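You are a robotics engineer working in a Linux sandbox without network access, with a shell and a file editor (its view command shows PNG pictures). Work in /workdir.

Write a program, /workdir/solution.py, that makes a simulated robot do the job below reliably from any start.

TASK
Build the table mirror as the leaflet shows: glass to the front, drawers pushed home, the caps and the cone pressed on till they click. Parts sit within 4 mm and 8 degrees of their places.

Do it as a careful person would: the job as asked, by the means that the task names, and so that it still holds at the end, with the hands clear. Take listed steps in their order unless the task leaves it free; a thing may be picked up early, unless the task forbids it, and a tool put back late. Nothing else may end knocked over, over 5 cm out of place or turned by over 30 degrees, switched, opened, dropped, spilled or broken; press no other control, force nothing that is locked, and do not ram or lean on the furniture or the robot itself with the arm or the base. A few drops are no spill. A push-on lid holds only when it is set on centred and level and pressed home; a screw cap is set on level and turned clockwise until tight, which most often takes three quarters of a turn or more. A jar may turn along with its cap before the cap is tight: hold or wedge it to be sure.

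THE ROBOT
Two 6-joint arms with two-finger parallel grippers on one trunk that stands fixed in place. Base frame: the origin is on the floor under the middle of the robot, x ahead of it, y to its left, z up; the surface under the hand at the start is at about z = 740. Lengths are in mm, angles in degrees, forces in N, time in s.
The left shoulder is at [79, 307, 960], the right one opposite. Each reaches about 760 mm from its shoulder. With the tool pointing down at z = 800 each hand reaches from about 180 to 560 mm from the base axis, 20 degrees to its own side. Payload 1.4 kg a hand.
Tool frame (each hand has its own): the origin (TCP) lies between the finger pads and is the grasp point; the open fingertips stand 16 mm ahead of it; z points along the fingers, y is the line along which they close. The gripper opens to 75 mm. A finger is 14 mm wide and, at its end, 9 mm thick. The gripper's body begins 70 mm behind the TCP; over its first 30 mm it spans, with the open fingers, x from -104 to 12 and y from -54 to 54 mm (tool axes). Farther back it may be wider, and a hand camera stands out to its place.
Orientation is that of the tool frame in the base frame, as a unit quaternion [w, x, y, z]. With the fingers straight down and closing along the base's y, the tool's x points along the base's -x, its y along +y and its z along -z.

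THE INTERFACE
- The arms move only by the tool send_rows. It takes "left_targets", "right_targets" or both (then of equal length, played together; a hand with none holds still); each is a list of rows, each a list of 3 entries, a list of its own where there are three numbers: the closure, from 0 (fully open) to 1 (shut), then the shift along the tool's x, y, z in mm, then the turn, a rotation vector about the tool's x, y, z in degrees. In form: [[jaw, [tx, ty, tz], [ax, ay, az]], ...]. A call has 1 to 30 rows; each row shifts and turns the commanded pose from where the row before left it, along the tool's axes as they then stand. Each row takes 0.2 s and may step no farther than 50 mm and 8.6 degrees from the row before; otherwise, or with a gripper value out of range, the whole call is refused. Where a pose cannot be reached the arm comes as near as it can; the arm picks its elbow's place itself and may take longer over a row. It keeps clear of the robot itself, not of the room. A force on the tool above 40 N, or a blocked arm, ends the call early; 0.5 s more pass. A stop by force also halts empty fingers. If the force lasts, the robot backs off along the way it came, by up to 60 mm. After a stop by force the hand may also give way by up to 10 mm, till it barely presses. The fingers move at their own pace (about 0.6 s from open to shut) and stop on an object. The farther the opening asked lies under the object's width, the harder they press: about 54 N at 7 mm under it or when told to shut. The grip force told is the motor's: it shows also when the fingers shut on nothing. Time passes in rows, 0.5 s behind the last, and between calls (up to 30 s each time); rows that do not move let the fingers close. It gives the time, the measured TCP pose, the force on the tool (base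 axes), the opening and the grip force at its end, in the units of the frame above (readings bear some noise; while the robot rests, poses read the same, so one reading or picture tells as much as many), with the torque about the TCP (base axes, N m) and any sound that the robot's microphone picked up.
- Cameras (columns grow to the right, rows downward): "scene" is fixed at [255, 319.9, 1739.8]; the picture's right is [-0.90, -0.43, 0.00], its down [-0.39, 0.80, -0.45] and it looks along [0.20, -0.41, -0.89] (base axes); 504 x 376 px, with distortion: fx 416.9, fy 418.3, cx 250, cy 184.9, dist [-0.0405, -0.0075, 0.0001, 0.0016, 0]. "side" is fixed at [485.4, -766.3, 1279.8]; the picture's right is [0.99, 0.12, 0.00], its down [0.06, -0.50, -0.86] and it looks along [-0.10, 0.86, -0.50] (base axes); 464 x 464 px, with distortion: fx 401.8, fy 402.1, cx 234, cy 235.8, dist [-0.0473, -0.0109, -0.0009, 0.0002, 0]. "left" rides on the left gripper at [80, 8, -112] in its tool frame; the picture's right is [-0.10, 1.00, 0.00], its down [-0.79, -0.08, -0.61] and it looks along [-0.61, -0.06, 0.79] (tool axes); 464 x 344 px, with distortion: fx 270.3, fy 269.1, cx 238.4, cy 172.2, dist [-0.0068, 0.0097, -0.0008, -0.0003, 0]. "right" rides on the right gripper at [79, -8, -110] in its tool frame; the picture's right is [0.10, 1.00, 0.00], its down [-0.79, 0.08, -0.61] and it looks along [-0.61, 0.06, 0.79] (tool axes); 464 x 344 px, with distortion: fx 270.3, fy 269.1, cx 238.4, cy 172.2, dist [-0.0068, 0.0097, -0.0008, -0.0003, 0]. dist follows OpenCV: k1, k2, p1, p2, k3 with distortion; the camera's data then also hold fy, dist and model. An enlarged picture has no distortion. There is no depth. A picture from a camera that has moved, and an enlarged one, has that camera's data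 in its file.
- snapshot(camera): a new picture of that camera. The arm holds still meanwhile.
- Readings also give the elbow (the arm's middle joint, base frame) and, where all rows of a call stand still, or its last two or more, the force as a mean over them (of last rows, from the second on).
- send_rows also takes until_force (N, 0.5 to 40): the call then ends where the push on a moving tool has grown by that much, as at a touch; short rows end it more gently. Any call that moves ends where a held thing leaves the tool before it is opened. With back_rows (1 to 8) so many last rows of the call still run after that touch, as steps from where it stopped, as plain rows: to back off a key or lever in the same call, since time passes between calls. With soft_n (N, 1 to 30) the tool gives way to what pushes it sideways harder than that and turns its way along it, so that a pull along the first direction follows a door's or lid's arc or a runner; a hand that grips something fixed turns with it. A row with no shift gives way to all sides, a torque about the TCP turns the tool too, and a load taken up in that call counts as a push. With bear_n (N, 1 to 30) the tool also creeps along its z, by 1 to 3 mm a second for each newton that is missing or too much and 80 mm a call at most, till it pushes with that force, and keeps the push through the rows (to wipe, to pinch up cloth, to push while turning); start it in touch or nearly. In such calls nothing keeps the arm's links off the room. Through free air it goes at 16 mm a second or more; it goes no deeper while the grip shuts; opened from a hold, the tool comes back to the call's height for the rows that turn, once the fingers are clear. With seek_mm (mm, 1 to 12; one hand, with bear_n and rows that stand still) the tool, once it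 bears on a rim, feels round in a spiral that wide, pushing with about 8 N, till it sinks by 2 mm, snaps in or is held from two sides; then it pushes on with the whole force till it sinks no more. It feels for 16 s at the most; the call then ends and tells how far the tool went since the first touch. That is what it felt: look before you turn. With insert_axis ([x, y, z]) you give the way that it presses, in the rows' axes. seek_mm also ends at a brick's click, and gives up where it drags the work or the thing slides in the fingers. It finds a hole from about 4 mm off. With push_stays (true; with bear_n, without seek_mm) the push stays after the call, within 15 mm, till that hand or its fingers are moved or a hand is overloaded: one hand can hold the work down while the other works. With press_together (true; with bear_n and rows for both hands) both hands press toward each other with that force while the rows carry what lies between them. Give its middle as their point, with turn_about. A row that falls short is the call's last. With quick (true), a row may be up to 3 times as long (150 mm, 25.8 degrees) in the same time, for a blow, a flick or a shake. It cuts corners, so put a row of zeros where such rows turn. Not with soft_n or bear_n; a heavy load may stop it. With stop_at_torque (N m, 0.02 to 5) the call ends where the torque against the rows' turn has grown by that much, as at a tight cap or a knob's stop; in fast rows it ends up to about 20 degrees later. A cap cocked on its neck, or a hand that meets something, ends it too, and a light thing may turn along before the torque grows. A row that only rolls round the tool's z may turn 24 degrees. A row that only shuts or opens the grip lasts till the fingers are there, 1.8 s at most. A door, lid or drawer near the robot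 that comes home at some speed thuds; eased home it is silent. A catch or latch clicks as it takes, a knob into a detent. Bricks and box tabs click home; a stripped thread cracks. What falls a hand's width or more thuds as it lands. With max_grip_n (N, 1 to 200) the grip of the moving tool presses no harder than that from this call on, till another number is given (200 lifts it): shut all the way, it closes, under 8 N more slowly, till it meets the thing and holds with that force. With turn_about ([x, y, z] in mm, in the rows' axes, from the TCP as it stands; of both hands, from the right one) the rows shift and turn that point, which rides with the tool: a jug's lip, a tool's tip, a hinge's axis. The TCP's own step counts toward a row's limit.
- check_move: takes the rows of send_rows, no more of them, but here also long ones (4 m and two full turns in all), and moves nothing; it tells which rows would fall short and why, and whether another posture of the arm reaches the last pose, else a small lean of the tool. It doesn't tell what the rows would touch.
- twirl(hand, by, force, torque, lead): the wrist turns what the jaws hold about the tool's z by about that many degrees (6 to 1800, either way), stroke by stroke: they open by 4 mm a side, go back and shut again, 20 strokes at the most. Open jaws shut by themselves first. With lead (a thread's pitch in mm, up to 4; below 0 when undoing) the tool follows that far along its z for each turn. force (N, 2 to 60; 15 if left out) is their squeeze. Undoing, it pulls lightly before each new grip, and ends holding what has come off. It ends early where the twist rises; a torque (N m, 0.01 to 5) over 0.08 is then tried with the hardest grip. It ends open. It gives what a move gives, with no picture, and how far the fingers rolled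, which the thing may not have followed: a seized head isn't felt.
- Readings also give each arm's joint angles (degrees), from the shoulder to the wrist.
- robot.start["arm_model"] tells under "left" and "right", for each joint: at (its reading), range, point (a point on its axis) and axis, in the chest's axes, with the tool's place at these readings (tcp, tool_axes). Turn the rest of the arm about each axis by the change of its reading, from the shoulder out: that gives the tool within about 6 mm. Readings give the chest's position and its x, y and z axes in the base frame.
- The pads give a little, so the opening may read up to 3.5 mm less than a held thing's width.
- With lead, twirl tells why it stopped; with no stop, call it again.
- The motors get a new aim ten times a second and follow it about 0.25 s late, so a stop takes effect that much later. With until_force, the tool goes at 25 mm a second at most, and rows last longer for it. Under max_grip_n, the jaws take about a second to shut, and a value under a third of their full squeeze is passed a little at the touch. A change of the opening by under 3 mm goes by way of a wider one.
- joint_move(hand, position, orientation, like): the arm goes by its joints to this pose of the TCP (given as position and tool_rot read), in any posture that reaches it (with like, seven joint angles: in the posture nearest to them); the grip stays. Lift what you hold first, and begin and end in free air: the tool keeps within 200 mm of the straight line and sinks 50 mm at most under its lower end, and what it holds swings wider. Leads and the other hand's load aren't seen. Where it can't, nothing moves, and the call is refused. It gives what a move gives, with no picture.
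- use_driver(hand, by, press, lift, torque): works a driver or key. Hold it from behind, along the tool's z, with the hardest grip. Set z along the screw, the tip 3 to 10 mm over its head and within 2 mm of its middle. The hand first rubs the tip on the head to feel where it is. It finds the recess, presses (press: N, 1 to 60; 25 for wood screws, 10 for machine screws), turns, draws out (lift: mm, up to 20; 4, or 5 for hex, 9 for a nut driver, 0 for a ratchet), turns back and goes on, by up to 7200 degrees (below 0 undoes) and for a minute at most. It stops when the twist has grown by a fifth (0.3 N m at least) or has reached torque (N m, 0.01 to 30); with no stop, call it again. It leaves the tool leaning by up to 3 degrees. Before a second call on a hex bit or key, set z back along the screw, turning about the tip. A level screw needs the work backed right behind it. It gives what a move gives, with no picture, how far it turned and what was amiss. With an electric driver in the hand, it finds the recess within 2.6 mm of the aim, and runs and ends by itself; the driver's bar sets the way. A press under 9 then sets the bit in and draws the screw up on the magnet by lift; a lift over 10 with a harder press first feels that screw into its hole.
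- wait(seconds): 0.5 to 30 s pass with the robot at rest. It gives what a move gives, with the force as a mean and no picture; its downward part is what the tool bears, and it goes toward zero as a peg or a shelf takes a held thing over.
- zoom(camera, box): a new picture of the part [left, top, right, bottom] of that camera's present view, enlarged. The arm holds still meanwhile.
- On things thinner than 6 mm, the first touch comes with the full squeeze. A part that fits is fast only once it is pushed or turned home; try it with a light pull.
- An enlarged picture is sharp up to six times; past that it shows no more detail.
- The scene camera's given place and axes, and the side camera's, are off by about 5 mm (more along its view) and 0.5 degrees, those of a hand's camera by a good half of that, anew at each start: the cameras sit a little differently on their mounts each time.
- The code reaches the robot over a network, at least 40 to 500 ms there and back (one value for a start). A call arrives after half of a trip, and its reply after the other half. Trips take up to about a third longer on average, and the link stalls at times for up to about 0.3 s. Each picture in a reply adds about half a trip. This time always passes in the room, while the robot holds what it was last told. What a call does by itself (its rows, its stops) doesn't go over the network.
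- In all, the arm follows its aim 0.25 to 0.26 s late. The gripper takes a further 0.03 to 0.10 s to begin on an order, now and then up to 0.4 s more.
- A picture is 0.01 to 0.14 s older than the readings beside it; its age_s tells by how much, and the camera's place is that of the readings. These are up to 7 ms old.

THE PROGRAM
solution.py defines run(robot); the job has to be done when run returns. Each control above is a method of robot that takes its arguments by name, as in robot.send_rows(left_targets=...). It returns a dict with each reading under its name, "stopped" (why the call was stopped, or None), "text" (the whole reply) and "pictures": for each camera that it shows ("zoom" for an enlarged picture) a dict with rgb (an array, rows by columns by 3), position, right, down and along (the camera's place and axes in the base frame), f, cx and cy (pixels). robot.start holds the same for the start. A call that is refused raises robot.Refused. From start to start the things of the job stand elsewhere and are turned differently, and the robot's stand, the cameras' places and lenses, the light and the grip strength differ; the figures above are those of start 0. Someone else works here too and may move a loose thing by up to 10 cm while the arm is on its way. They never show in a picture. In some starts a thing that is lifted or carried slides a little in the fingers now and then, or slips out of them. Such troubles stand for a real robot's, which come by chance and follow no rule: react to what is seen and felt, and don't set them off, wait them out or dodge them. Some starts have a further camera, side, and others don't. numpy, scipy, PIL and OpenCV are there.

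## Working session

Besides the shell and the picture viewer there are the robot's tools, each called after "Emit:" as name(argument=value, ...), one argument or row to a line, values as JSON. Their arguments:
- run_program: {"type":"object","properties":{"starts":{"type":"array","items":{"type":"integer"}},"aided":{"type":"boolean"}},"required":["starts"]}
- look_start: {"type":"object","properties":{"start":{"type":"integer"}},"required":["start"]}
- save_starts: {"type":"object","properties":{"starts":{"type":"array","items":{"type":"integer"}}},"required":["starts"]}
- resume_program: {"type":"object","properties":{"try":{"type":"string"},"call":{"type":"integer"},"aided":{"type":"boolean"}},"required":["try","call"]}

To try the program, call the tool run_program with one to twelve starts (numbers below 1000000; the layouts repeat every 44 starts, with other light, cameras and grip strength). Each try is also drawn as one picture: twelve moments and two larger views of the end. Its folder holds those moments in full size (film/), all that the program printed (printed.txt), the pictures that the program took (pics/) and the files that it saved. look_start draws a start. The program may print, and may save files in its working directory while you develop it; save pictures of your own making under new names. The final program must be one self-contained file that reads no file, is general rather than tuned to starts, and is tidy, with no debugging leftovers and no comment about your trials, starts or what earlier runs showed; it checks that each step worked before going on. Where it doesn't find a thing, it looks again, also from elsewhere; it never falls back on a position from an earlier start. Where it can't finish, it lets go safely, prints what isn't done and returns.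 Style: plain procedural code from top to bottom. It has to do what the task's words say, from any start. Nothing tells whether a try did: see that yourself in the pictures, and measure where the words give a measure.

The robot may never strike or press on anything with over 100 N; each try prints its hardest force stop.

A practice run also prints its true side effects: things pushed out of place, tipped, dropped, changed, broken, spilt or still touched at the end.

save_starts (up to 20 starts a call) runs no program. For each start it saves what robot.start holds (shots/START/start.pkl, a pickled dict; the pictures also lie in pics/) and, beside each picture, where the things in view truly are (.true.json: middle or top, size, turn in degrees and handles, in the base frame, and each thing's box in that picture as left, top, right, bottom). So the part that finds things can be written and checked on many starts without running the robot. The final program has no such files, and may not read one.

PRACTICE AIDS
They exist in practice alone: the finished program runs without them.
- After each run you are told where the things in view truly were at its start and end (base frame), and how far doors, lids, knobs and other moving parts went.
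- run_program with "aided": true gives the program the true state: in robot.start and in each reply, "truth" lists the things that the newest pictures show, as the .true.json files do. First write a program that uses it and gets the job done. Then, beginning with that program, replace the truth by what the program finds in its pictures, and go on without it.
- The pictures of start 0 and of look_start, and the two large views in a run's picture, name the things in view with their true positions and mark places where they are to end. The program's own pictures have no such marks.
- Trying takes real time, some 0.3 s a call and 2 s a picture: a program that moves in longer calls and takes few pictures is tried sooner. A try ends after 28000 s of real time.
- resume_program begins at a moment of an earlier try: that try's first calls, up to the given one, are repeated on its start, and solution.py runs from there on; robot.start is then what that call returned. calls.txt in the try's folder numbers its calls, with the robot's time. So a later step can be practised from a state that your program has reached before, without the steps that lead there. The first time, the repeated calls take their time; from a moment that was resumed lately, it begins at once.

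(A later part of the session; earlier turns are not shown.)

```bash
cd /workdir && cat src/head.txt src/geo.py src/kin.py src/shape.py src/parts.py
```

```text
"""Build the table mirror as the leaflet shows.

The fixed camera finds the parts by laying their shapes on its pictures. The hand cameras then tell where
the hands truly are, and guide each part into its seat.
"""
import cv2
import numpy as np
from scipy.linalg import block_diag
from scipy.spatial import ConvexHull
from scipy.spatial.transform import Rotation
import numpy as np
import cv2
from scipy.spatial.transform import Rotation


# ---------------------------------------------------------------- rigid motions (mm, degrees)

def rot(vec):
    return cv2.Rodrigues(np.radians(np.asarray(vec, float)))[0]


def rotvec(R):
    return np.degrees(Rotation.from_matrix(R[:3, :3]).as_rotvec())


def pose(p=(0, 0, 0), turn=(0, 0, 0)):
    T = np.eye(4)
    T[:3, :3] = rot(turn)
    T[:3, 3] = p
    return T


def inv(T):
    out = np.eye(4)
    out[:3, :3] = T[:3, :3].T
    out[:3, 3] = -T[:3, :3].T @ T[:3, 3]
    return out


def apply(T, pts):
    return np.asarray(pts, float) @ T[:3, :3].T + T[:3, 3]


def shifted(T, d):
    out = T.copy()
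    out[:3, 3] += d
    return out


def unit(v):
    v = np.asarray(v, float)
    return v / np.maximum(np.linalg.norm(v, axis=-1, keepdims=True), 1e-9)


def yaw_of(T):
    return np.degrees(np.arctan2(T[1, 0] - T[0, 1], T[0, 0] + T[1, 1]))


def tilt_of(T):
    return np.degrees(np.arccos(np.clip(T[2, 2], -1, 1)))


def wrap(a, period=360.0):
    return (a + period / 2) % period - period / 2


def gap_between(A, B):
    """Distance and angle between two poses."""
    return np.linalg.norm(A[:3, 3] - B[:3, 3]), np.linalg.norm(rotvec(inv(A) @ B))


def blend(A, B, s):
    T = A @ pose(turn=s * rotvec(inv(A) @ B))
    T[:3, 3] = (1 - s) * A[:3, 3] + s * B[:3, 3]
    return T


def tool_down(p, heading=0.0, pitch=0.0, roll=0.0):
    """Tool pose whose camera faces along heading; pitch leans the fingers that way, roll sideways."""
    return pose(p, (0, 0, heading)) @ pose(turn=(roll, 0, 0)) @ pose(turn=(0, 180 - pitch, 0))
from geo import *


# ---------------------------------------------------------------- arm kinematics

SIDE = {'left': 1.0, 'right': -1.0}
BASE_X, BASE_Y, BASE_Z, SHOULDER_OUT = 60.0, 300.0, 960.0, 20.0
UPPER_ARM, FOREARM, WRIST_LINK = 264.0, (245.0, 60.0), 74.0
WRIST_IN_TOOL = np.array([-44.0, 0.0, -166.3])
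JOINT_LOW = np.array([-148.0, -88.0, 23.0, -88.0, 2.0, -118.0])
JOINT_HIGH = np.array([173.0, 118.0, 175.0, 88.0, 178.0, 118.0])
TOOL_AT_REST = np.diag([-1.0, 1.0, -1.0])
PARKED = np.array([-35.0, -25.0, 120.0, 85.0, 90.0, 0.0])


def links(hand, q):
    """Frames of the six links, each at its joint, and then the tool's."""
    s = SIDE[hand]
    T1 = pose((BASE_X, s * BASE_Y, BASE_Z), (0, 0, -s * q[0]))
    T2 = T1 @ pose((SHOULDER_OUT, 0, 0), (0, q[1], 0))
    T3 = T2 @ pose((0, 0, UPPER_ARM), (0, q[2] - 90, 0))
    T4 = T3 @ pose((FOREARM[0], 0, FOREARM[1]), (0, q[3] - 90, 0))
    T5 = T4 @ pose((0, 0, -WRIST_LINK), (s * (q[4] - 90), 0, 0))
    T6 = T5 @ pose(turn=(0, 0, s * q[5]))
    return [T1, T2, T3, T4, T5, T6, T6 @ pose(turn=(0, 180, 0)) @ pose(-WRIST_IN_TOOL)]


def forward(hand, q):
    return links(hand, q)[-1]


def inverse(hand, T):
    """Joint angles for a tool pose, or for an array of them; out of reach, the elbow's is past its limit."""
    s = SIDE[hand]
    x, y, z = np.moveaxis(T[..., :3, :3] @ WRIST_IN_TOOL + T[..., :3, 3] - (BASE_X, s * BASE_Y, BASE_Z), -1, 0)
    az = np.arctan2(y, x)
    M = T[..., :3, :3] @ TOOL_AT_REST
    ahead = np.cos(az) * M[..., 0, 2] + np.sin(az) * M[..., 1, 2]
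    aside = np.cos(az)[..., None] * M[..., 1, :] - np.sin(az)[..., None] * M[..., 0, :]
    pitch = np.arctan2(ahead, M[..., 2, 2])
    lean = -np.arcsin(np.clip(aside[..., 2], -1, 1))
    spin = np.arctan2(aside[..., 0], aside[..., 1])
    r = np.hypot(x, y) + WRIST_LINK * np.sin(pitch) - SHOULDER_OUT
    h = z + WRIST_LINK * np.cos(pitch)
    fore = np.hypot(*FOREARM)
    c = (r * r + h * h - UPPER_ARM ** 2 - fore ** 2) / (2 * UPPER_ARM * fore)
    bend = np.arccos(np.clip(c, -1, 1)) - 2 * np.maximum(c - 1, 0)
    q2 = np.arctan2(r, h) - np.arctan2(fore * np.sin(bend), UPPER_ARM + fore * np.cos(bend))
    q3 = bend + np.arctan2(FOREARM[1], FOREARM[0])
    q4 = wrap(pitch - q2 - q3 + np.pi, 2 * np.pi)
    return np.degrees(np.stack([-s * az, q2, q3, q4, np.pi / 2 + s * lean, s * spin], axis=-1))


def margin_of(q):
    """Degrees from the nearest joint limit."""
    return np.minimum(q - JOINT_LOW, JOINT_HIGH - q).min(axis=-1)
from geo import *
from scipy.spatial import ConvexHull


# ---------------------------------------------------------------- shapes made of convex solids

def box(xs, ys, zs):
    return np.array([(x, y, z) for x in xs for y in ys for z in zs], float)


def circle(r, z, at=(0, 0), n=24):
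    a = np.arange(n) * 2 * np.pi / n
    r = r * 2 / (1 + np.cos(np.pi / n))
    return np.c_[at[0] + r * np.cos(a), at[1] + r * np.sin(a), np.full(n, float(z))]


def turned(profile, at=(0, 0), n=24):
    return np.vstack([circle(r, z, at, n) for r, z in profile])


def along_y(pts, height=0.0):
    """Lay a shape that was turned about z along y."""
    return np.c_[pts[:, 0], pts[:, 2], pts[:, 1] + height]


def quad(xs, ys, zs):
    return box(xs, ys, zs)[[0, 1, 3, 2]]


def hull_of(pts):
    """Faces (as planes), edges (ends and both face normals) and triangles of a convex solid."""
    hull = ConvexHull(pts)
    edges = []
    for i, tri in enumerate(hull.simplices):
        for k, j in enumerate(hull.neighbors[i]):
            if j > i and hull.equations[i, :3] @ hull.equations[j, :3] < 0.99999:
                a, b = np.delete(tri, k)
                edges.append((pts[a], pts[b], hull.equations[i, :3], hull.equations[j, :3]))
    return np.unique(hull.equations.round(6), axis=0), edges, hull


def depth_in(shape, pts):
    """Distance of points from each solid of a shape, below 0 inside (a lower bound outside)."""
    planes = shape['planes']
    return np.maximum.reduceat(pts @ planes[:, :3].T + planes[:, 3], shape['first'], axis=1)


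def make_shape(solids, lines=(), step=1.5, skin_step=5.0):
    """A shape from (points, colour) solids and closed lines, given as (points, normal), on their faces."""
    hulls = [hull_of(np.asarray(p, float)) for p, _ in solids]
    shape = {'planes': np.vstack([h[0] for h in hulls]),
             'first': np.cumsum([0] + [len(h[0]) for h in hulls[:-1]]),
             'solids': [p for p, _ in solids], 'corners': np.vstack([p for p, _ in solids]), 'feet': 0.0}
    colours = np.array([c for _, c in solids])
    edges = [e + (k,) for k, h in enumerate(hulls) for e in h[1]]
    for pts, normal in lines:
        normals = np.broadcast_to(normal, pts.shape)
        edges += [(a, b, n, n, -1) for a, b, n in zip(pts, np.roll(pts, -1, axis=0), normals)]
    rows = []
    for a, b, n1, n2, owner in edges:
        length = np.linalg.norm(b - a)
        n = max(1, round(length / step))
        rows += [np.r_[a + (b - a) * (i + 0.5) / n, (b - a) / length, n1, n2, owner, length / n] for i in range(n)]
    rows = np.array(rows)
    probes = np.vstack([shape['corners'], rows[rows[:, 12] >= 0, :3]])
    shape['probes'] = probes[np.unique(np.round(probes / 5), axis=0, return_index=True)[1]]
    p, n1, n2, owner = rows[:, :3], rows[:, 6:9], rows[:, 9:12], rows[:, 12].astype(int)
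    sharp = (np.sum(n1 * n2, axis=1) < 0.8) | (owner < 0)
    alike = colours[owner][:, None] == colours[None, :]
    covered = [((depth_in(shape, p + 0.2 * d) < 0) & alike).any(axis=1) for d in (n1 - n2, n2 - n1, n1 + n2)]
    seam = sharp & (owner >= 0) & (covered[0] | covered[1]) & ~covered[2]
    shape.update(edge=p[~seam], way=rows[~seam, 3:6], n1=n1[~seam], n2=n2[~seam], sharp=sharp[~seam],
                 length=rows[~seam, 13])
    rng = np.random.default_rng(0)
    skin = []
    for (pts, colour), (_, _, hull) in zip(solids, hulls):
        tri = np.asarray(pts, float)[hull.simplices]
        area = np.linalg.norm(np.cross(tri[:, 1] - tri[:, 0], tri[:, 2] - tri[:, 0]), axis=1) / 2
        n = int(area.sum() / skin_step ** 2) + 1
        pick = np.searchsorted(np.cumsum(area), (np.arange(n) + 0.5) / n * area.sum())
        mix = rng.dirichlet((1, 1, 1), n)
        skin.append((np.einsum('nk,nkd->nd', mix, tri[pick]), hull.equations[pick, :3], np.full(n, colour)))
    p, normal, colour = (np.concatenate(x) for x in zip(*skin))
    outside = depth_in(shape, p + 0.2 * normal).min(axis=1) > 0
    shape.update(skin=p[outside], skin_normal=normal[outside], skin_colour=colour[outside])
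    shape['middle'] = (shape['corners'].min(axis=0) + shape['corners'].max(axis=0)) / 2
    shape['half'] = np.ptp(shape['corners'], axis=0) / 2
    shape['radius'] = np.linalg.norm(shape['corners'] - shape['middle'], axis=1).max()
    return shape


def middle_of(shape, T):
    return apply(T, shape['middle'])


def moved(M, things):
    return [(shape, M @ T) for shape, T in things]


def hidden_by(shape, T, eye, pts, grow):
    """Which points the shape at pose T, grown by some mm, hides from the eye."""
    back = inv(T)
    eye = apply(back, eye)
    rays = apply(back, pts) - eye
    to_middle = shape['middle'] - eye
    reach = np.clip(rays @ to_middle / np.sum(rays * rays, axis=1), 0, 1)
    near = np.linalg.norm(rays * reach[:, None] - to_middle, axis=1) < shape['radius'] + abs(grow)
    out = np.zeros(len(pts), bool)
    if near.any():
        planes = shape['planes']
        slope = rays[near] @ planes[:, :3].T
        slope[np.abs(slope) < 1e-9] = 1e-9
        t = (grow - planes[:, :3] @ eye - planes[:, 3]) / slope
        enter = np.maximum.reduceat(np.where(slope < 0, t, 0), shape['first'], axis=1)
        leave = np.minimum.reduceat(np.where(slope > 0, t, 1), shape['first'], axis=1)
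        out[near] = (np.maximum(enter, 0) < np.minimum(leave, 1)).any(axis=1)
    return out


def distance_to(shape, T, pts, far=40.0):
    """Least distance of the points from the shape at pose T, up to far."""
    local = apply(inv(T), pts)
    local = local[(np.abs(local - shape['middle']) < shape['half'] + far).all(axis=1)]
    return min(far, depth_in(shape, local).min()) if len(local) else far


def distance_between(a, b, far=40.0):
    """Distance between two (shape, pose) things, up to far; below 0 where they overlap."""
    if np.linalg.norm(middle_of(*a) - middle_of(*b)) > a[0]['radius'] + b[0]['radius'] + far:
        return far
    return min(distance_to(*one, apply(other[1], other[0]['probes']), far) for one, other in ((a, b), (b, a)))
from shape import *


# ---------------------------------------------------------------- the parts and the gripper
# Each part's origin is the middle of its foot (a drawer's: of its front's foot; the mirror's: its centre),
# with x to the right and y to the back as seen from its front.

TABLE_Z, FELT_Z = 740.0, 748.0
UP, FRONT = np.array([0, 0, 1.0]), np.array([0, -1.0, 0])
CHEST_TOP, BAY_FLOOR, BAY_PITCH = 52.3, 12.6, 64.0
SOCKETS, RING, PEG = [(-74.0, 26.0), (74.0, 26.0)], (-40.3, -19.8), (50.0, -22.0)
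POST_HEIGHT, FORK_DEPTH, TAB_HALF, CAP_DEPTH, DRAWER_LENGTH = 107.0, 31.5, 10.8, 9.0, 90.0
DRAWERS = {'green drawer': -BAY_PITCH, 'pink drawer': 0.0, 'purple drawer': BAY_PITCH}


def square(at, half, zs):
    return box((at[0] - half, at[0] + half), (at[1] - half, at[1] + half), zs)


def chest_shape():
    solids = [(box((-98, 98), (-50, 50), (9, CHEST_TOP)), 'white'),
              (turned([(3.8, CHEST_TOP), (3.8, CHEST_TOP + 7.5)], PEG, 12), 'white')]
    solids += [(square(at, 11.2, (CHEST_TOP, 74.2)), 'gold') for at in SOCKETS]
    lines = [(quad((x - 30.25, x + 30.25), (-50,), (BAY_FLOOR, 49.6)), FRONT) for x in DRAWERS.values()]
    lines += [(square(at, 8.7, (74.2,))[[0, 1, 3, 2]], UP) for at in SOCKETS]
    outward = circle(1, 0, n=32)
    for radius, facing in ((26.2, outward), (23.3, -outward)):
        lines += [(circle(radius, CHEST_TOP + 4, RING, 32), UP), (circle(radius, CHEST_TOP, RING, 32), facing)]
    return dict(make_shape(solids, lines), feet=9.0)


def drawer_shape(colour):
    tray = np.vstack([box((-28.9, 28.9), (3, 86), (0, 31)), box((-26.8, 26.8), (DRAWER_LENGTH,), (2.5, 31))])
    return make_shape([(box((-29, 29), (0, 3), (0, 34)), colour), (tray, colour),
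                       (along_y(turned([(6.8, -15), (6.8, -7.5)], n=16), 17), 'gold'),
                       (along_y(turned([(3.3, -7.5), (3.3, 0)], n=12), 17), 'gold')],
                      [(quad((-26, 26), (3.3, DRAWER_LENGTH - 3), (31,)), UP)], skin_step=4)


def post_shape():
    fork = POST_HEIGHT - FORK_DEPTH
    tines = [np.vstack([box((-6.9, 6.9), (s * 3.1, s * 6.9), (fork, POST_HEIGHT - 3)),
                        box((-6.9, 6.9), (s * 5.7, s * 6.9), (POST_HEIGHT,))]) for s in (-1, 1)]
    return make_shape([(p, 'gold') for p in [square((0, 0), 6.9, (0, fork))] + tines], step=1.0, skin_step=3)


def mirror_shape():
    tabs = [(box((s * 55, s * 80.5), (-2.35, 2.35), (-TAB_HALF, TAB_HALF)), 'rose') for s in (-1, 1)]
    shape = make_shape([(along_y(turned([(56.6, -4.9), (56.6, 4.9)], n=48)), 'rose')] + tabs,
                       [(along_y(circle(51.1, -4.9, n=48)), FRONT)], skin_step=3)
    glass = (shape['skin'][:, 1] < -4.8) & (np.hypot(shape['skin'][:, 0], shape['skin'][:, 2]) < 52)
    shape['skin_colour'][glass] = ''
    return shape


def stand_shape():
    solids = [(box((-83.7, 83.7), (-62, 62), (0, 3.5)), 'white')]
    for s in (-1, 1):
        xs = (s * 74.2 - 7.8, s * 74.2 + 7.8)
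        solids += [(square((s * 40, -45), 13, (3.5, 21.6)), 'wood'), (box(xs, (32.2, 57.8), (3.5, 52)), 'wood'),
                   (box(xs, (32.2, 40.9), (52, 66)), 'wood'), (box(xs, (49.1, 57.8), (52, 66)), 'wood')]
    return make_shape(solids, [(square((s * 40, -45), 9, (21.6,))[[0, 1, 3, 2]], UP) for s in (-1, 1)])


def finger_shape(side):
    """A finger whose pad lies in y = 0; only its outline is trusted."""
    rings = [box((a, b), (0, side * y), (z,)) for z, a, b, y in (
        (14.6, -2.5, 5, 2.8), (12, -6.9, 7, 2.8), (-4, -19.5, 7.7, 4.4), (-24, -31.4, 8.6, 9.6), (-48, -48, 10, 18.9),
        (-68, -66, 11, 21))]
    heel = box((-102, 11), (0, side * 21), (-68, -52))
    shape = make_shape([(np.vstack(pair), 'black') for pair in zip(rings, rings[1:])] + [(heel, '')], step=1.0)
    near_tip = shape['edge'][:, 2] > -44
    shape.update({key: shape[key][near_tip] for key in ('edge', 'way', 'n1', 'n2', 'length')})
    shape['sharp'] = np.zeros(near_tip.sum(), bool)
    return shape


def all_shapes():
    shapes = {name: drawer_shape(name.split()[0]) for name in DRAWERS}
    shapes.update(
        chest=chest_shape(), post=post_shape(), mirror=mirror_shape(), stand=stand_shape(),
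        board=make_shape([(box((-296.8, 296.8), (-146.8, 146.8), (-0.1, 0)), 'felt')], step=3, skin_step=15),
        cap=make_shape([(turned([(13.2, 0), (13.4, 12), (11.4, 17.5), (8.3, 20.2), (2, 22)]), 'white')], step=1, skin_step=2),
        cone=make_shape([(turned([(11.9, 0), (11.9, 8.7), (2.2, 49.5)]), 'yellow')], step=1, skin_step=2),
        dish=make_shape([(turned([(22.1, 0), (22.1, 16.1)], n=32), 'blue')], [(circle(19, 16.1, n=32), UP)], 1, 3),
        palm=make_shape([(box((-104, 12), (-54, 54), (-100, -67)), ''), (square((-44, 0), 30, (-205, -100)), '')],
                        step=5, skin_step=30),
        bracket=make_shape([(box((-14, 85), (-14, 14), (-132, -120)), '')], step=5, skin_step=30),
        camera=make_shape([(square((0, 0), 13, (-26, 0)), '')], step=5),
        fingers=(finger_shape(1), finger_shape(-1)),
        trunk=make_shape([(box((-150, 160), (-430, 430), (800, 860)), '')]
                         + [(turned([(48, 860), (48, 1010)], (60, y), 12), '') for y in (-300, 300)], step=200, skin_step=500))
    return shapes


SHAPES = all_shapes()


ROUND = ('dish', 'cone', 'cap')
SEATS = {'cone': [pose(PEG + (CHEST_TOP,))], 'dish': [pose(RING + (CHEST_TOP,))],
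         'post': [pose(at + (CHEST_TOP,)) for at in SOCKETS],
         'mirror': [pose((0, SOCKETS[0][1], CHEST_TOP + POST_HEIGHT - FORK_DEPTH + TAB_HALF))],
         'cap': [pose(at + (CHEST_TOP + POST_HEIGHT - CAP_DEPTH,)) for at in SOCKETS],
         **{name: [pose((x, -50, BAY_FLOOR))] for name, x in DRAWERS.items()}}
STAND_SEATS = {'mirror': [pose((0, 45, 64))], 'post': [pose((x, -45, 3.5)) for x in (-40, 40)]}
# colour, width and height of the patch that gives a thing away, and the step between the yaws to try
SEARCHED = {'chest': ('white', 100, 45, 15), 'stand': ('white', 110, 4, 15), 'drawer': (None, 60, 18, 15),
            'dish': ('blue', 40, 9, 360), 'cone': ('yellow', 22, 18, 360), 'cap': ('white', 24, 13, 360)}


def kind_of(name):
    return name.rstrip(' 12').split()[-1]


def shape_of(name):
    return SHAPES[name.rstrip(' 12')]


def seats_of(name):
    """Where on the chest a part belongs."""
    return SEATS[name.rstrip(' 12')]


def gripper_at(T, gap):
    """The two fingers and the palm as (shape, pose)."""
    return [(SHAPES['fingers'][0], T @ pose((0, gap / 2, 0))), (SHAPES['fingers'][1], T @ pose((0, -gap / 2, 0))),
            (SHAPES['palm'], T)]
```

```bash
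cd /workdir && cat src/see.py src/find.py
```

```text
from shape import *
from scipy.linalg import block_diag


# ---------------------------------------------------------------- pictures and outline matching

def make_view(pic):
    """A picture without distortion, as a view."""
    rgb = np.ascontiguousarray(pic['rgb'])
    K = np.array([[pic['f'], 0, pic['cx']], [0, pic.get('fy', pic['f']), pic['cy']], [0, 0, 1.0]])
    if pic.get('dist') is not None:
        maps = cv2.initUndistortRectifyMap(K, np.array(pic['dist'], float), None, K, rgb.shape[1::-1], cv2.CV_32F)
        rgb = cv2.remap(rgb, *maps, cv2.INTER_LINEAR, borderMode=cv2.BORDER_REPLICATE)
    u, _, vt = np.linalg.svd(np.c_[pic['right'], pic['down'], pic['along']])
    told = shifted(np.eye(4), pic['position'])
    told[:3, :3] = u @ vt
    return view_of(rgb, K, told)


def view_of(rgb, K, told):
    """A picture with its camera and its gradients."""
    tone = cv2.GaussianBlur(np.log(rgb.astype(np.float32) + 25), (0, 0), 0.8)
    tone = 2.0 * tone - tone.mean(axis=2, keepdims=True)
    gx, gy = (cv2.Sobel(tone, cv2.CV_32F, *d, scale=1 / 8) for d in ((1, 0), (0, 1)))
    floor = max(0.006, 2.5 * float(np.median(np.sqrt((gx * gx + gy * gy).mean(axis=2)))))
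    return {'rgb': rgb, 'K': K, 'told': told, 'cam': told, 'gx': gx, 'gy': gy, 'floor': floor,
            'size': np.array(rgb.shape[1::-1])}


def project(view, pts):
    c = apply(inv(view['cam']), pts)
    depth = np.maximum(c[..., 2], 1.0)
    return c[..., :2] / depth[..., None] * np.diag(view['K'])[:2] + view['K'][:2, 2], depth


def at_height(view, uv, z):
    """Where the rays through the pixels meet a level plane."""
    rays = np.c_[(uv - view['K'][:2, 2]) / np.diag(view['K'])[:2], np.ones(len(uv))] @ view['cam'][:3, :3].T
    eye = view['cam'][:3, 3]
    return eye + rays * ((z - eye[2]) / np.minimum(rays[:, 2], -0.05))[:, None]


def in_picture(view, uv, border=3):
    return ((uv >= border) & (uv <= view['size'] - 1 - border)).all(axis=-1)


def unhidden(view, pts, own, others):
    eye = view['cam'][:3, 3]
    keep = np.arange(len(pts))
    for (shape, T), grow in [(o, -0.25) for o in own] + [(o[:2], o[2]) for o in others]:
        keep = keep[~hidden_by(shape, T, eye, pts[keep], grow)]
    return keep


def outline(view, things, others=(), spacing=4.0, border=3):
    """Points on the edges of (shape, pose) things that the view shows: place, direction, weight, thing."""
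    parts = []
    for k, (shape, T) in enumerate(things):
        sight = unit(apply(inv(T), view['cam'][:3, 3]) - shape['edge'])
        a, b = np.sum(sight * shape['n1'], axis=1), np.sum(sight * shape['n2'], axis=1)
        rim = a * b < 0
        i = np.flatnonzero(rim | (shape['sharp'] & (np.minimum(a, b) > 0.1)))
        pts, way = apply(T, shape['edge'][i]), shape['way'][i] @ T[:3, :3].T
        uv, depth = project(view, pts)
        span = np.linalg.norm(project(view, pts + way)[0] - uv, axis=1) * shape['length'][i]
        span[~in_picture(view, uv, border) | (depth < 20)] = 0
        chosen = np.diff(np.cumsum(np.minimum(span / spacing, 1)) // 1, prepend=0) > 0
        weight = np.where(rim[i], 1.0, 0.5) * np.clip(span / spacing, 1, 3)
        parts.append(np.c_[pts, way, weight, np.full(len(i), k)][chosen])
    rows = np.vstack(parts)
    rows = rows[unhidden(view, rows[:, :3], things, others)]
    return rows[:, :3], rows[:, 3:6], rows[:, 6], rows[:, 7].astype(int)


def edge_normals(view, pts, way):
    uv = project(view, pts)[0]
    t = unit(project(view, pts + 0.1 * way)[0] - uv)
    return uv, np.c_[-t[:, 1], t[:, 0]]


def edge_strength(view, gx, gy, nx, ny):
    """How clearly there is an edge across the normal, and the raw gradient."""
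    across = np.sqrt(np.mean((gx * nx + gy * ny) ** 2, axis=-1))
    along = np.sqrt(np.mean((gy * nx - gx * ny) ** 2, axis=-1))
    g = np.maximum(across - 1.5 * along, 0)
    return g / (g + 2 * view['floor']), across


def edges_near(view, uv, normal, reach):
    """Offsets (px) and strengths of the edges met along each normal."""
    steps = np.arange(-reach - 1, reach + 2, dtype=np.float32)
    side = np.c_[normal[:, 1], -normal[:, 0]]
    gx = gy = 0
    for s in (-1.5, 0, 1.5):
        at = ((uv + s * side)[:, None] + steps[None, :, None] * normal[:, None]).astype(np.float32)
        gx = gx + cv2.remap(view['gx'], at, None, cv2.INTER_LINEAR) / 3
        gy = gy + cv2.remap(view['gy'], at, None, cv2.INTER_LINEAR) / 3
    strength, g = edge_strength(view, gx, gy, normal[:, 0, None, None], normal[:, 1, None, None])
    a, b, c = g[:, :-2], g[:, 1:-1], g[:, 2:]
    peak = (b > a) & (b >= c) & (strength[:, 1:-1] > 0.2)
    offset = steps[1:-1] + np.where(peak, 0.5 * (a - c) / np.minimum(a - 2 * b + c, -1e-9), 0)
    return offset, np.where(peak, strength[:, 1:-1], 0)


def best_edges(offset, strength, expected, sigma):
    like = strength ** 2 * np.exp(-0.5 * ((offset - expected[:, None]) / sigma[:, None]) ** 2)
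    i, j = np.arange(len(like)), like.argmax(axis=1)
    return offset[i, j], strength[i, j], like[i, j]


def pixel_slopes(view, pts, normal, pivot):
    """Pixels along the normals for each mm of shift and each degree of turn about the pivot."""
    R = view['cam'][:3, :3]
    c = (pts - view['cam'][:3, 3]) @ R
    n = normal * np.diag(view['K'])[:2]
    d = (np.c_[n, -np.sum(n * c[:, :2], axis=1) / c[:, 2]] / c[:, 2:]) @ R.T
    return np.c_[d, np.radians(np.cross(pts - pivot, d))]


def motion(x, pivot):
    return pose(pivot + x[:3], x[3:]) @ pose(-pivot)


def as_vector(M, pivot):
    return np.r_[apply(M, pivot) - pivot, rotvec(M)]


def adjust(views, bodies, slacks, others, pivot, cov, start=None, blur=(3, 2, 1.4, 1.1)):
    """Lay the edges of bodies, each a list of (shape, pose) things, on those in the views of one camera.

    The bodies share one motion about the pivot (covariance cov: the camera's error), and each has one of
    its own about its middle (covariances slacks); start holds first guesses of these motions.
    Gives the motions and their covariances, and each thing's amount of edges in view and matched share.
    """
    prior = block_diag(*[np.linalg.inv(c) for c in [cov] + list(slacks)])
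    pivots = np.array([pivot] + [middle_of(*body[0]) for body in bodies])
    body_of = np.repeat(np.arange(len(bodies)), [len(body) for body in bodies]) + 1
    moves = list(start or [np.eye(4)] * len(pivots))
    info, share, amount = prior, np.zeros(len(body_of)), np.zeros(len(body_of))
    for sigma in blur:
        now = [thing for body, M in zip(bodies, moves[1:]) for thing in moved(moves[0] @ M, body)]
        centres = np.array([apply(M, p) for M, p in zip(moves, pivots)])
        rows = []
        for view in views:
            pts, way, weight, owner = outline(view, now, others)
            if len(pts):
                uv, normal = edge_normals(view, pts, way)
                J = np.zeros((len(pts), len(pivots), 6))
                J[:, 0] = pixel_slopes(view, pts, normal, centres[0])
                J[np.arange(len(pts)), body_of[owner]] = pixel_slopes(
                    view, pts, normal, apply(moves[0], centres[body_of[owner]]))
                noise = np.hypot(0.9, 0.25 * view['K'][0, 0] / project(view, pts)[1])
                rows.append((J.reshape(len(pts), -1), weight, owner, noise)
                            + edges_near(view, uv, normal, int(3 * sigma * noise.max()) + 3))
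        if not rows:
            break
        widest = max(row[4].shape[1] for row in rows)
        rows = [row[:4] + tuple(np.pad(a, ((0, 0), (0, widest - a.shape[1]))) for a in row[4:]) for row in rows]
        J, weight, owner, noise, offset, strength = (np.concatenate(x) for x in zip(*rows))
        x0 = np.concatenate([as_vector(M, p) for M, p in zip(moves, pivots)])
        x = np.zeros(len(x0))
        for _ in range(4):
            found, clear, like = best_edges(offset, strength, J @ x, sigma * noise)
            w = 0.25 * weight * like / noise ** 2
            info = prior + J.T @ (w[:, None] * J)
            x = np.linalg.solve(info, J.T @ (w * found) - prior @ x0)
        moves = [motion(d, p) @ M for d, p, M in zip(x.reshape(-1, 6), centres, moves)]
        fits = np.minimum(clear / 0.5, 1) * np.exp(-0.5 * ((found - J @ x) / (1.3 * noise)) ** 2)
        amount = np.bincount(owner, weight, len(body_of))
        share = np.bincount(owner, weight * fits, len(body_of)) / np.maximum(amount, 1e-6)
    full = np.linalg.inv(info)
    return {'moves': moves, 'covs': [full[i:i + 6, i:i + 6] for i in range(0, len(full), 6)],
            'share': share, 'amount': amount}


def spread(*sigmas):
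    return np.diag(np.square(np.array(sigmas, float)))


def cov_about(cov, T, point):
    """A covariance of motions in the frame T, as one in base axes about the point."""
    J = block_diag(T[:3, :3], T[:3, :3])
    J[:3, 3:] = np.radians(np.cross(T[:3, :3].T, point - T[:3, 3])).T
    return J @ cov @ J.T


EXACT = spread(*[0.001] * 6)


# ---------------------------------------------------------------- coarse search by edges and colours

# log(red / green), log(blue / green) and their spreads
COLOURS = {'white': (0.03, -0.05, 0.05, 0.06), 'felt': (-0.11, -0.16, 0.06, 0.07), 'gold': (0.21, -0.52, 0.12, 0.2),
           'yellow': (0.16, -0.72, 0.11, 0.2), 'blue': (-0.55, 0.3, 0.22, 0.14), 'green': (-0.5, -0.15, 0.16, 0.1),
           'pink': (0.55, 0.17, 0.18, 0.13), 'purple': (0.2, 0.52, 0.12, 0.22), 'rose': (0.3, 0.05, 0.12, 0.08),
           'wood': (0.18, -0.28, 0.08, 0.1), 'black': (0.0, 0.0, 0.12, 0.16)}
DIRECTIONS = 8
LAYER = {name: DIRECTIONS + i for i, name in enumerate(COLOURS)}


def chroma(rgb):
    tone = np.log(cv2.GaussianBlur(rgb.astype(np.float32), (0, 0), 0.7) + 4)
    return tone[..., 0] - tone[..., 1], tone[..., 2] - tone[..., 1], tone.max(axis=2)


def colour_map(view, name):
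    if 'chroma' not in view:
        view['chroma'] = chroma(view['rgb'])
    a, b, light = view['chroma']
    a0, b0, sa, sb = COLOURS[name]
    cast = view.get('cast', (0, 0))
    like = np.exp(-0.5 * (((a - a0 - cast[0]) / sa) ** 2 + ((b - b0 - cast[1]) / sb) ** 2) ** 2 / 3)
    if name == 'black':
        return np.maximum(like * np.clip((4.6 - light) / 0.4, 0, 1), light < 3.3).astype(np.float32)
    dark = 4.1 if name == 'white' else 3.5
    glare = 0.0 if name == 'felt' else 0.5 * (view['rgb'].min(axis=2) > 232)
    return np.maximum(like * np.clip((light - dark) / 0.4, 0, 1), glare).astype(np.float32)


def score_layers(view, soft, masked):
    """Edge strength by direction and likeness to each colour, softened; a rim and the mask say nothing."""
    if 'layers' not in view:
        xx, xy, yy = ((a * b).mean(axis=2) for a, b in ((view['gx'],) * 2, (view['gx'], view['gy']), (view['gy'],) * 2))
        edges = []
        for a in np.arange(DIRECTIONS) * np.pi / DIRECTIONS:
            c, s = float(np.cos(a)), float(np.sin(a))
            across = np.maximum(xx * c * c + 2 * xy * c * s + yy * s * s, 0)
            g = np.maximum(np.sqrt(across) - 1.5 * np.sqrt(np.maximum(xx + yy - across, 0)), 0)
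            edges.append(g * g / (g * g + 4 * view['floor'] ** 2))
        view['layers'] = {0: edges + [colour_map(view, name) for name in COLOURS]}
    if (soft, masked) not in view['layers']:
        disc = cv2.getStructuringElement(cv2.MORPH_ELLIPSE, (2 * int(soft * 0.7) + 1,) * 2)
        layers = [cv2.GaussianBlur(cv2.dilate(m, disc) if i < DIRECTIONS else m, (0, 0), 0.6 * soft)
                  for i, m in enumerate(view['layers'][0])]
        layers = np.pad(np.array(layers, np.float32), ((0, 0), (1, 1), (1, 1)), constant_values=0.3)
        if masked and 'mask' in view:
            layers[:, 1:-1, 1:-1][:, view['mask']] = 0.3
        view['layers'][soft, masked] = layers
    return view['layers'][soft, masked]


def skin_points(view, things, others, count, border=2):
    """Up to count points on each thing's visible skin, with their colours' layers and their things."""
    rows = []
    for k, (shape, T) in enumerate(things):
        sight = unit(apply(inv(T), view['cam'][:3, 3]) - shape['skin'])
        pts = apply(T, shape['skin'])
        uv, depth = project(view, pts)
        facing = np.sum(sight * shape['skin_normal'], axis=1) > 0.2
        i = np.flatnonzero(facing & in_picture(view, uv, border) & (depth > 20))
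        i = i[np.isin(shape['skin_colour'][i], list(LAYER))]
        for colour in np.unique(shape['skin_colour'][i]):
            j = i[shape['skin_colour'][i] == colour]
            j = j[::int(np.sqrt(len(i) * len(j)) / count) + 1]
            rows.append(np.c_[pts[j], np.full(len(j), LAYER[colour]), np.full(len(j), k)])
    rows = np.vstack(rows + [np.zeros((0, 5))])
    rows = rows[unhidden(view, rows[:, :3], things, others)]
    return rows[:, :3], rows[:, 3].astype(int), rows[:, 4].astype(int)


def search(view, things, others, pivot, cov, tries=3000, masked=True, keep=3):
    """The best few (score, motion) for the things, drawn at random with covariance cov.

    They are then improved step by step; with keep 0 the best draw is given as it is.
    """
    rng = np.random.default_rng(1)
    root = np.linalg.cholesky(cov)
    pts, way, weight, _ = outline(view, things, others, 6.0, -30)
    skin, colour, _ = skin_points(view, things, others, 60, -30)
    if len(pts) < 6:
        return []
    thin, lean = slice(None, None, len(pts) // 260 + 1), slice(None, None, len(skin) // 140 + 1)
    pts, way, weight, skin, colour = pts[thin], way[thin], weight[thin], skin[lean], colour[lean]
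    normal = edge_normals(view, pts, way)[1]
    layer = np.r_[np.round(np.arctan2(normal[:, 1], normal[:, 0]) / np.pi * DIRECTIONS).astype(int) % DIRECTIONS, colour]
    slopes = pixel_slopes(view, pts, normal, pivot) @ root
    sight = slopes.T @ slopes / len(pts)
    weight = np.r_[0.6 * weight / weight.sum(), np.full(len(skin), 0.4 / max(len(skin), 1))].astype(np.float32)
    pts = (np.vstack([pts, skin]) - pivot).astype(np.float32)
    back, (width, height), K = inv(view['cam']), view['size'], view['K'].astype(np.float32)

    def scores(z, soft):
        layers = score_layers(view, soft, masked)
        x = z @ root.T
        R = (back[:3, :3] @ Rotation.from_rotvec(np.radians(x[:, 3:])).as_matrix()).astype(np.float32)
        c = R @ pts.T + apply(back, pivot + x[:, :3]).astype(np.float32)[:, :, None]
        depth = np.maximum(c[:, 2], 1)
        u = np.clip(c[:, 0] / depth * K[0, 0] + K[0, 2] + 1.5, 0, width + 1).astype(np.int32)
        v = np.clip(c[:, 1] / depth * K[1, 1] + K[1, 2] + 1.5, 0, height + 1).astype(np.int32)
        return layers[layer, v, u] @ weight - 0.003 * np.sum(z * z, axis=1)

    scatter = np.sqrt(np.trace(sight))
    soft = 6.0 if scatter > 16 else 3.0 if scatter > 5 else 1.5
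    z = np.vstack([np.zeros((1, 6)), 1.2 * rng.standard_normal((tries, 6))])
    first = scores(z, soft)
    if not keep:
        return [(first.max(), motion(root @ z[first.argmax()], pivot))]
    z = z[np.argsort(-first)[:max(3, tries // 150)]]
    while soft >= 1.5:
        step = np.linalg.cholesky(np.linalg.inv(4 * np.eye(6) + sight / (0.6 * soft) ** 2))
        for shrink in (1.0, 1.0, 0.6, 0.35):
            trial = z[:, None] + shrink * rng.standard_normal((len(z), 30, 6)) @ step.T
            trial[:, 0] = z
            s = scores(trial.reshape(-1, 6), soft).reshape(len(z), -1)
            z, best = trial[np.arange(len(z)), s.argmax(axis=1)], s.max(axis=1)
        order = np.argsort(-best)[:max(3, len(z) * 2 // 3)]
        z, best, soft = z[order], best[order], soft / 2
    chosen = []
    for i in range(len(z)):
        if all((z[i] - z[j]) @ sight @ (z[i] - z[j]) > 4 for j in chosen):
            chosen.append(i)
    return [(best[i], motion(root @ z[i], pivot)) for i in chosen[:keep]]


def colour_share(view, things, others):
    """How much of the things' visible skin has the colours that it should have."""
    pts, layer, _ = skin_points(view, things, others, 150)
    if len(pts) < 5:
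        return 0.0
    u, v = np.round(project(view, pts)[0]).astype(int).T
    like = score_layers(view, 1.5, False)[layer, v + 1, u + 1]
    return float(np.average(like, weights=np.bincount(layer)[layer] ** -0.7))


def locate(views, body, others, cov, tries=1500, masked=True):
    """Search for a body round its supposed pose, first in the last view: its motion and how well it fits."""
    pivot = middle_of(*body[0])
    best = {'move': np.eye(4), 'cov': cov, 'share': 0.0, 'amount': 0.0, 'colour': 0.0, 'score': 0.0}
    for _, M in search(views[-1], body, others, pivot, cov, tries, masked):
        fit = adjust(views, [body], [cov], others, pivot, EXACT, [np.eye(4), M], (2, 1.4, 1.1))
        colour = colour_share(views[-1], moved(fit['moves'][1], body), others)
        share = fit['share'] @ fit['amount'] / max(fit['amount'].sum(), 1)
        score = share * (0.3 + 0.7 * colour)
        if score > best['score']:
            best = {'move': fit['moves'][1], 'cov': fit['covs'][1], 'share': share, 'amount': fit['amount'].sum(),
                    'colour': colour, 'score': score}
    return best
from see import *
from parts import *


# ---------------------------------------------------------------- finding the parts in a view

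PLACE, DOUBT = {}, {}      # pose and covariance of each thing that is found
PARTS = ['chest', 'mirror', 'post 1', 'post 2', *DRAWERS, 'dish', 'cone', 'cap 1', 'cap 2']
FOUND = 0.33               # least score of a fit that counts
TRUNK = (SHAPES['trunk'], np.eye(4))


def thing(name):
    return shape_of(name), PLACE[name]


def screens(but=(), grow=1.5):
    """What may hide a thing, as (shape, pose, margin)."""
    return [thing(name) + (grow,) for name in PLACE if name != 'board' and name not in but]


def covered(view, things, grow):
    """Mask of the pixels on the things' solids."""
    mask = np.zeros(view['rgb'].shape[:2], np.uint8)
    for shape, T in things:
        for solid in shape['solids']:
            uv, depth = project(view, apply(T, solid))
            if depth.min() > 10:
                cv2.fillConvexPoly(mask, cv2.convexHull(uv.round().astype(np.int32)), 1)
    return cv2.dilate(mask, np.ones((2 * grow + 1,) * 2, np.uint8)) > 0


def set_cast(view, pts):
    """Take the camera's colour cast from the felt that is seen at these points."""
    uv = project(view, pts)[0]
    u, v = uv[in_picture(view, uv)].round().astype(int).T
    a, b, light = (channel[v, u] for channel in chroma(view['rgb']))
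    a, b = a - COLOURS['felt'][0], b - COLOURS['felt'][1]
    felt = (np.abs(a) < 0.11) & (np.abs(b) < 0.12) & (light > 3.7) & (light < 5.2)
    if felt.sum() > 30:
        view['cast'] = (float(np.median(a[felt])), float(np.median(b[felt])))


def felt_points():
    return apply(PLACE['board'], box(np.linspace(-280, 280, 40), np.linspace(-130, 130, 20), (0,)))


def find_board(view):
    """The pose of the rectangle that best matches the felt in the view, or None."""
    cell, n, middle = 5.0, 301, np.array([450.0, 0.0, FELT_Z])
    grid = box((np.arange(n) - n // 2) * cell, (np.arange(n) - n // 2) * cell, (0,))
    felt, best = colour_map(view, 'felt') - 0.3, (-1.0, None)
    for yaw in np.arange(-135.0, -44.0, 3.0):
        T = pose(middle, (0, 0, yaw))
        at = project(view, apply(T, grid))[0].reshape(n, n, 2).astype(np.float32)
        fill = cv2.blur(cv2.remap(felt, at, None, cv2.INTER_LINEAR), (int(300 / cell), int(600 / cell)))
        best = max(best, (fill.max(), T @ pose(grid[fill.argmax()])), key=lambda b: b[0])
    fit = locate([view], [(SHAPES['board'], best[1])], [], spread(10, 10, 2, 0.3, 0.3, 2), 3000)
    return fit['move'] @ best[1] if best[0] > 0.1 and fit['score'] > 0.2 else None


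def support(shape, T):
    """The pose let down on the felt or the table, and its doubt in height and tilt."""
    corners = apply(T, shape['corners'])
    over = (np.abs(apply(inv(PLACE['board']), corners)[:, :2]) - (300, 150)).max(axis=1)
    down = shifted(T, (0, 0, -corners[:, 2].min() + shape['feet'] * max(T[2, 2], 0)))
    if over.max() < 8 or over.min() > 0:
        return shifted(down, (0, 0, FELT_Z if over.min() < 0 else TABLE_Z)), (0.3, 0.4, 0.4)
    tilt = 0.6 * np.degrees(np.arctan(8 / np.ptp(shape['corners'][:, :2], axis=0).min() * 2))
    return shifted(down, (0, 0, FELT_Z - 2)), (2.0, tilt, tilt)


def blobs(view, colour, size, height, count):
    """Where the most of a colour lies that no known thing accounts for, near the board."""
    like = colour_map(view, colour) * ~covered(view, [s[:2] for s in screens()], 1)
    if 'mask' in view:
        like *= ~view['mask']
    rows, cols = like.shape
    pixels = box(np.arange(cols), np.arange(rows), (0,))[:, :2]
    where = at_height(view, pixels, FELT_Z + height)
    local = apply(inv(PLACE['board']), where)
    near = (np.abs(local[:, :2]) < (WHITE_REACH if colour == 'white' else REACH)).all(axis=1)
    scale = view['K'][0, 0] / np.median(project(view, where[near])[1]) if near.any() else 1.0
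    fine, coarse = (cv2.GaussianBlur(like, (0, 0), s * size * scale) for s in (0.3, 0.8))
    like = (fine - 0.8 * coarse) * near.reshape(cols, rows).T
    peaks = (like == cv2.dilate(like, np.ones((int(0.8 * size * scale) | 1,) * 2, np.uint8))) & (like > 0.06)
    peaks = np.flatnonzero(peaks.T)
    return where[peaks[np.argsort(-like.T.ravel()[peaks])[:count]]]


REACH, WHITE_REACH = (420, 330), (330, 215)


def guesses(view, name):
    """Poses, with covariances, in which a thing may stand."""
    shape, kind = shape_of(name), kind_of(name)
    out = []
    if kind in STAND_SEATS:
        return [(PLACE['stand'] @ seat, spread(1.5, 1.5, 0.5, 2, 2, 2)) for seat in STAND_SEATS[kind]]
    colour, size, height, step = SEARCHED[kind]
    for spot in blobs(view, colour or name.split()[0], size, height, 3 if step < 360 else 8):
        for yaw in np.arange(0, 360, step):
            T = pose(turn=(0, 0, yaw))
            T, (dz, *tilt) = support(shape, shifted(T, spot - apply(T, shape['middle'])))
            out.append((T, spread(0.15 * size + 2, 0.15 * size + 2, dz, *tilt, 0.4 * step if step < 360 else 0.01)))
    return out


def seek(view, name):
    """Search the whole view for a thing; gives its score, pose and covariance."""
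    shape, others = shape_of(name), screens([name])
    taken = [middle_of(*thing(other)) for other in PLACE if other not in (name, 'board', 'stand')]
    ranked = []
    for T, cov in guesses(view, name):
        if all(np.linalg.norm(middle_of(shape, T) - p) > 12 for p in taken):
            for score, M in search(view, [(shape, T)], others, middle_of(shape, T), cov, 300, keep=0):
                ranked.append((score, M @ T, cov))
    ranked.sort(key=lambda r: -r[0])
    best = (0.0, None, None)
    tried = []
    for _, T, cov in ranked:
        if len(tried) == 5 or any(np.less(gap_between(T, other), (8, 25)).all() for other in tried):
            continue
        tried.append(T)
        fit = locate([view], [(shape, T)], others, cov, 600)
        best = max(best, (fit['score'], fit['move'] @ T, fit['cov']), key=lambda b: b[0])
    return best


def joined(tiles, pts, mm_per_px):
    """One view of the space round the points, upright to the board, from pictures of one fixed camera."""
    eye, middle = tiles[0]['cam'][:3, 3], (pts.min(axis=0) + pts.max(axis=0)) / 2
    along = unit(middle - eye)
    down = unit(np.cross(along, PLACE['board'][:3, 0]))
    cam = shifted(np.eye(4), eye)
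    cam[:3, :3] = np.c_[np.cross(down, along), down, along]
    f = np.linalg.norm(middle - eye) / mm_per_px
    c = apply(inv(cam), pts)
    uv = f * c[:, :2] / c[:, 2:]
    K = np.array([[f, 0, -uv[:, 0].min()], [0, f, -uv[:, 1].min()], [0, 0, 1]])
    size = tuple(int(n) for n in np.ptp(uv, axis=0))
    total = weight = 0
    for tile in tiles:
        H = K @ cam[:3, :3].T @ tile['cam'][:3, :3] @ np.linalg.inv(tile['K'])
        inset = [np.minimum(np.arange(n), np.arange(n)[::-1]) for n in tile['size'][::-1]]
        w = (np.minimum.outer(*inset).clip(0, 25) * (tile['K'][0, 0] / f) ** 6).astype(np.float32)
        w = cv2.warpPerspective(w, H, size)[..., None] + 1e-12
        total = total + w * cv2.warpPerspective(tile['rgb'], H, size, flags=cv2.INTER_CUBIC, borderMode=cv2.BORDER_REPLICATE)
        weight = weight + w
    return view_of((total / weight).astype(np.uint8), K, cam)
```

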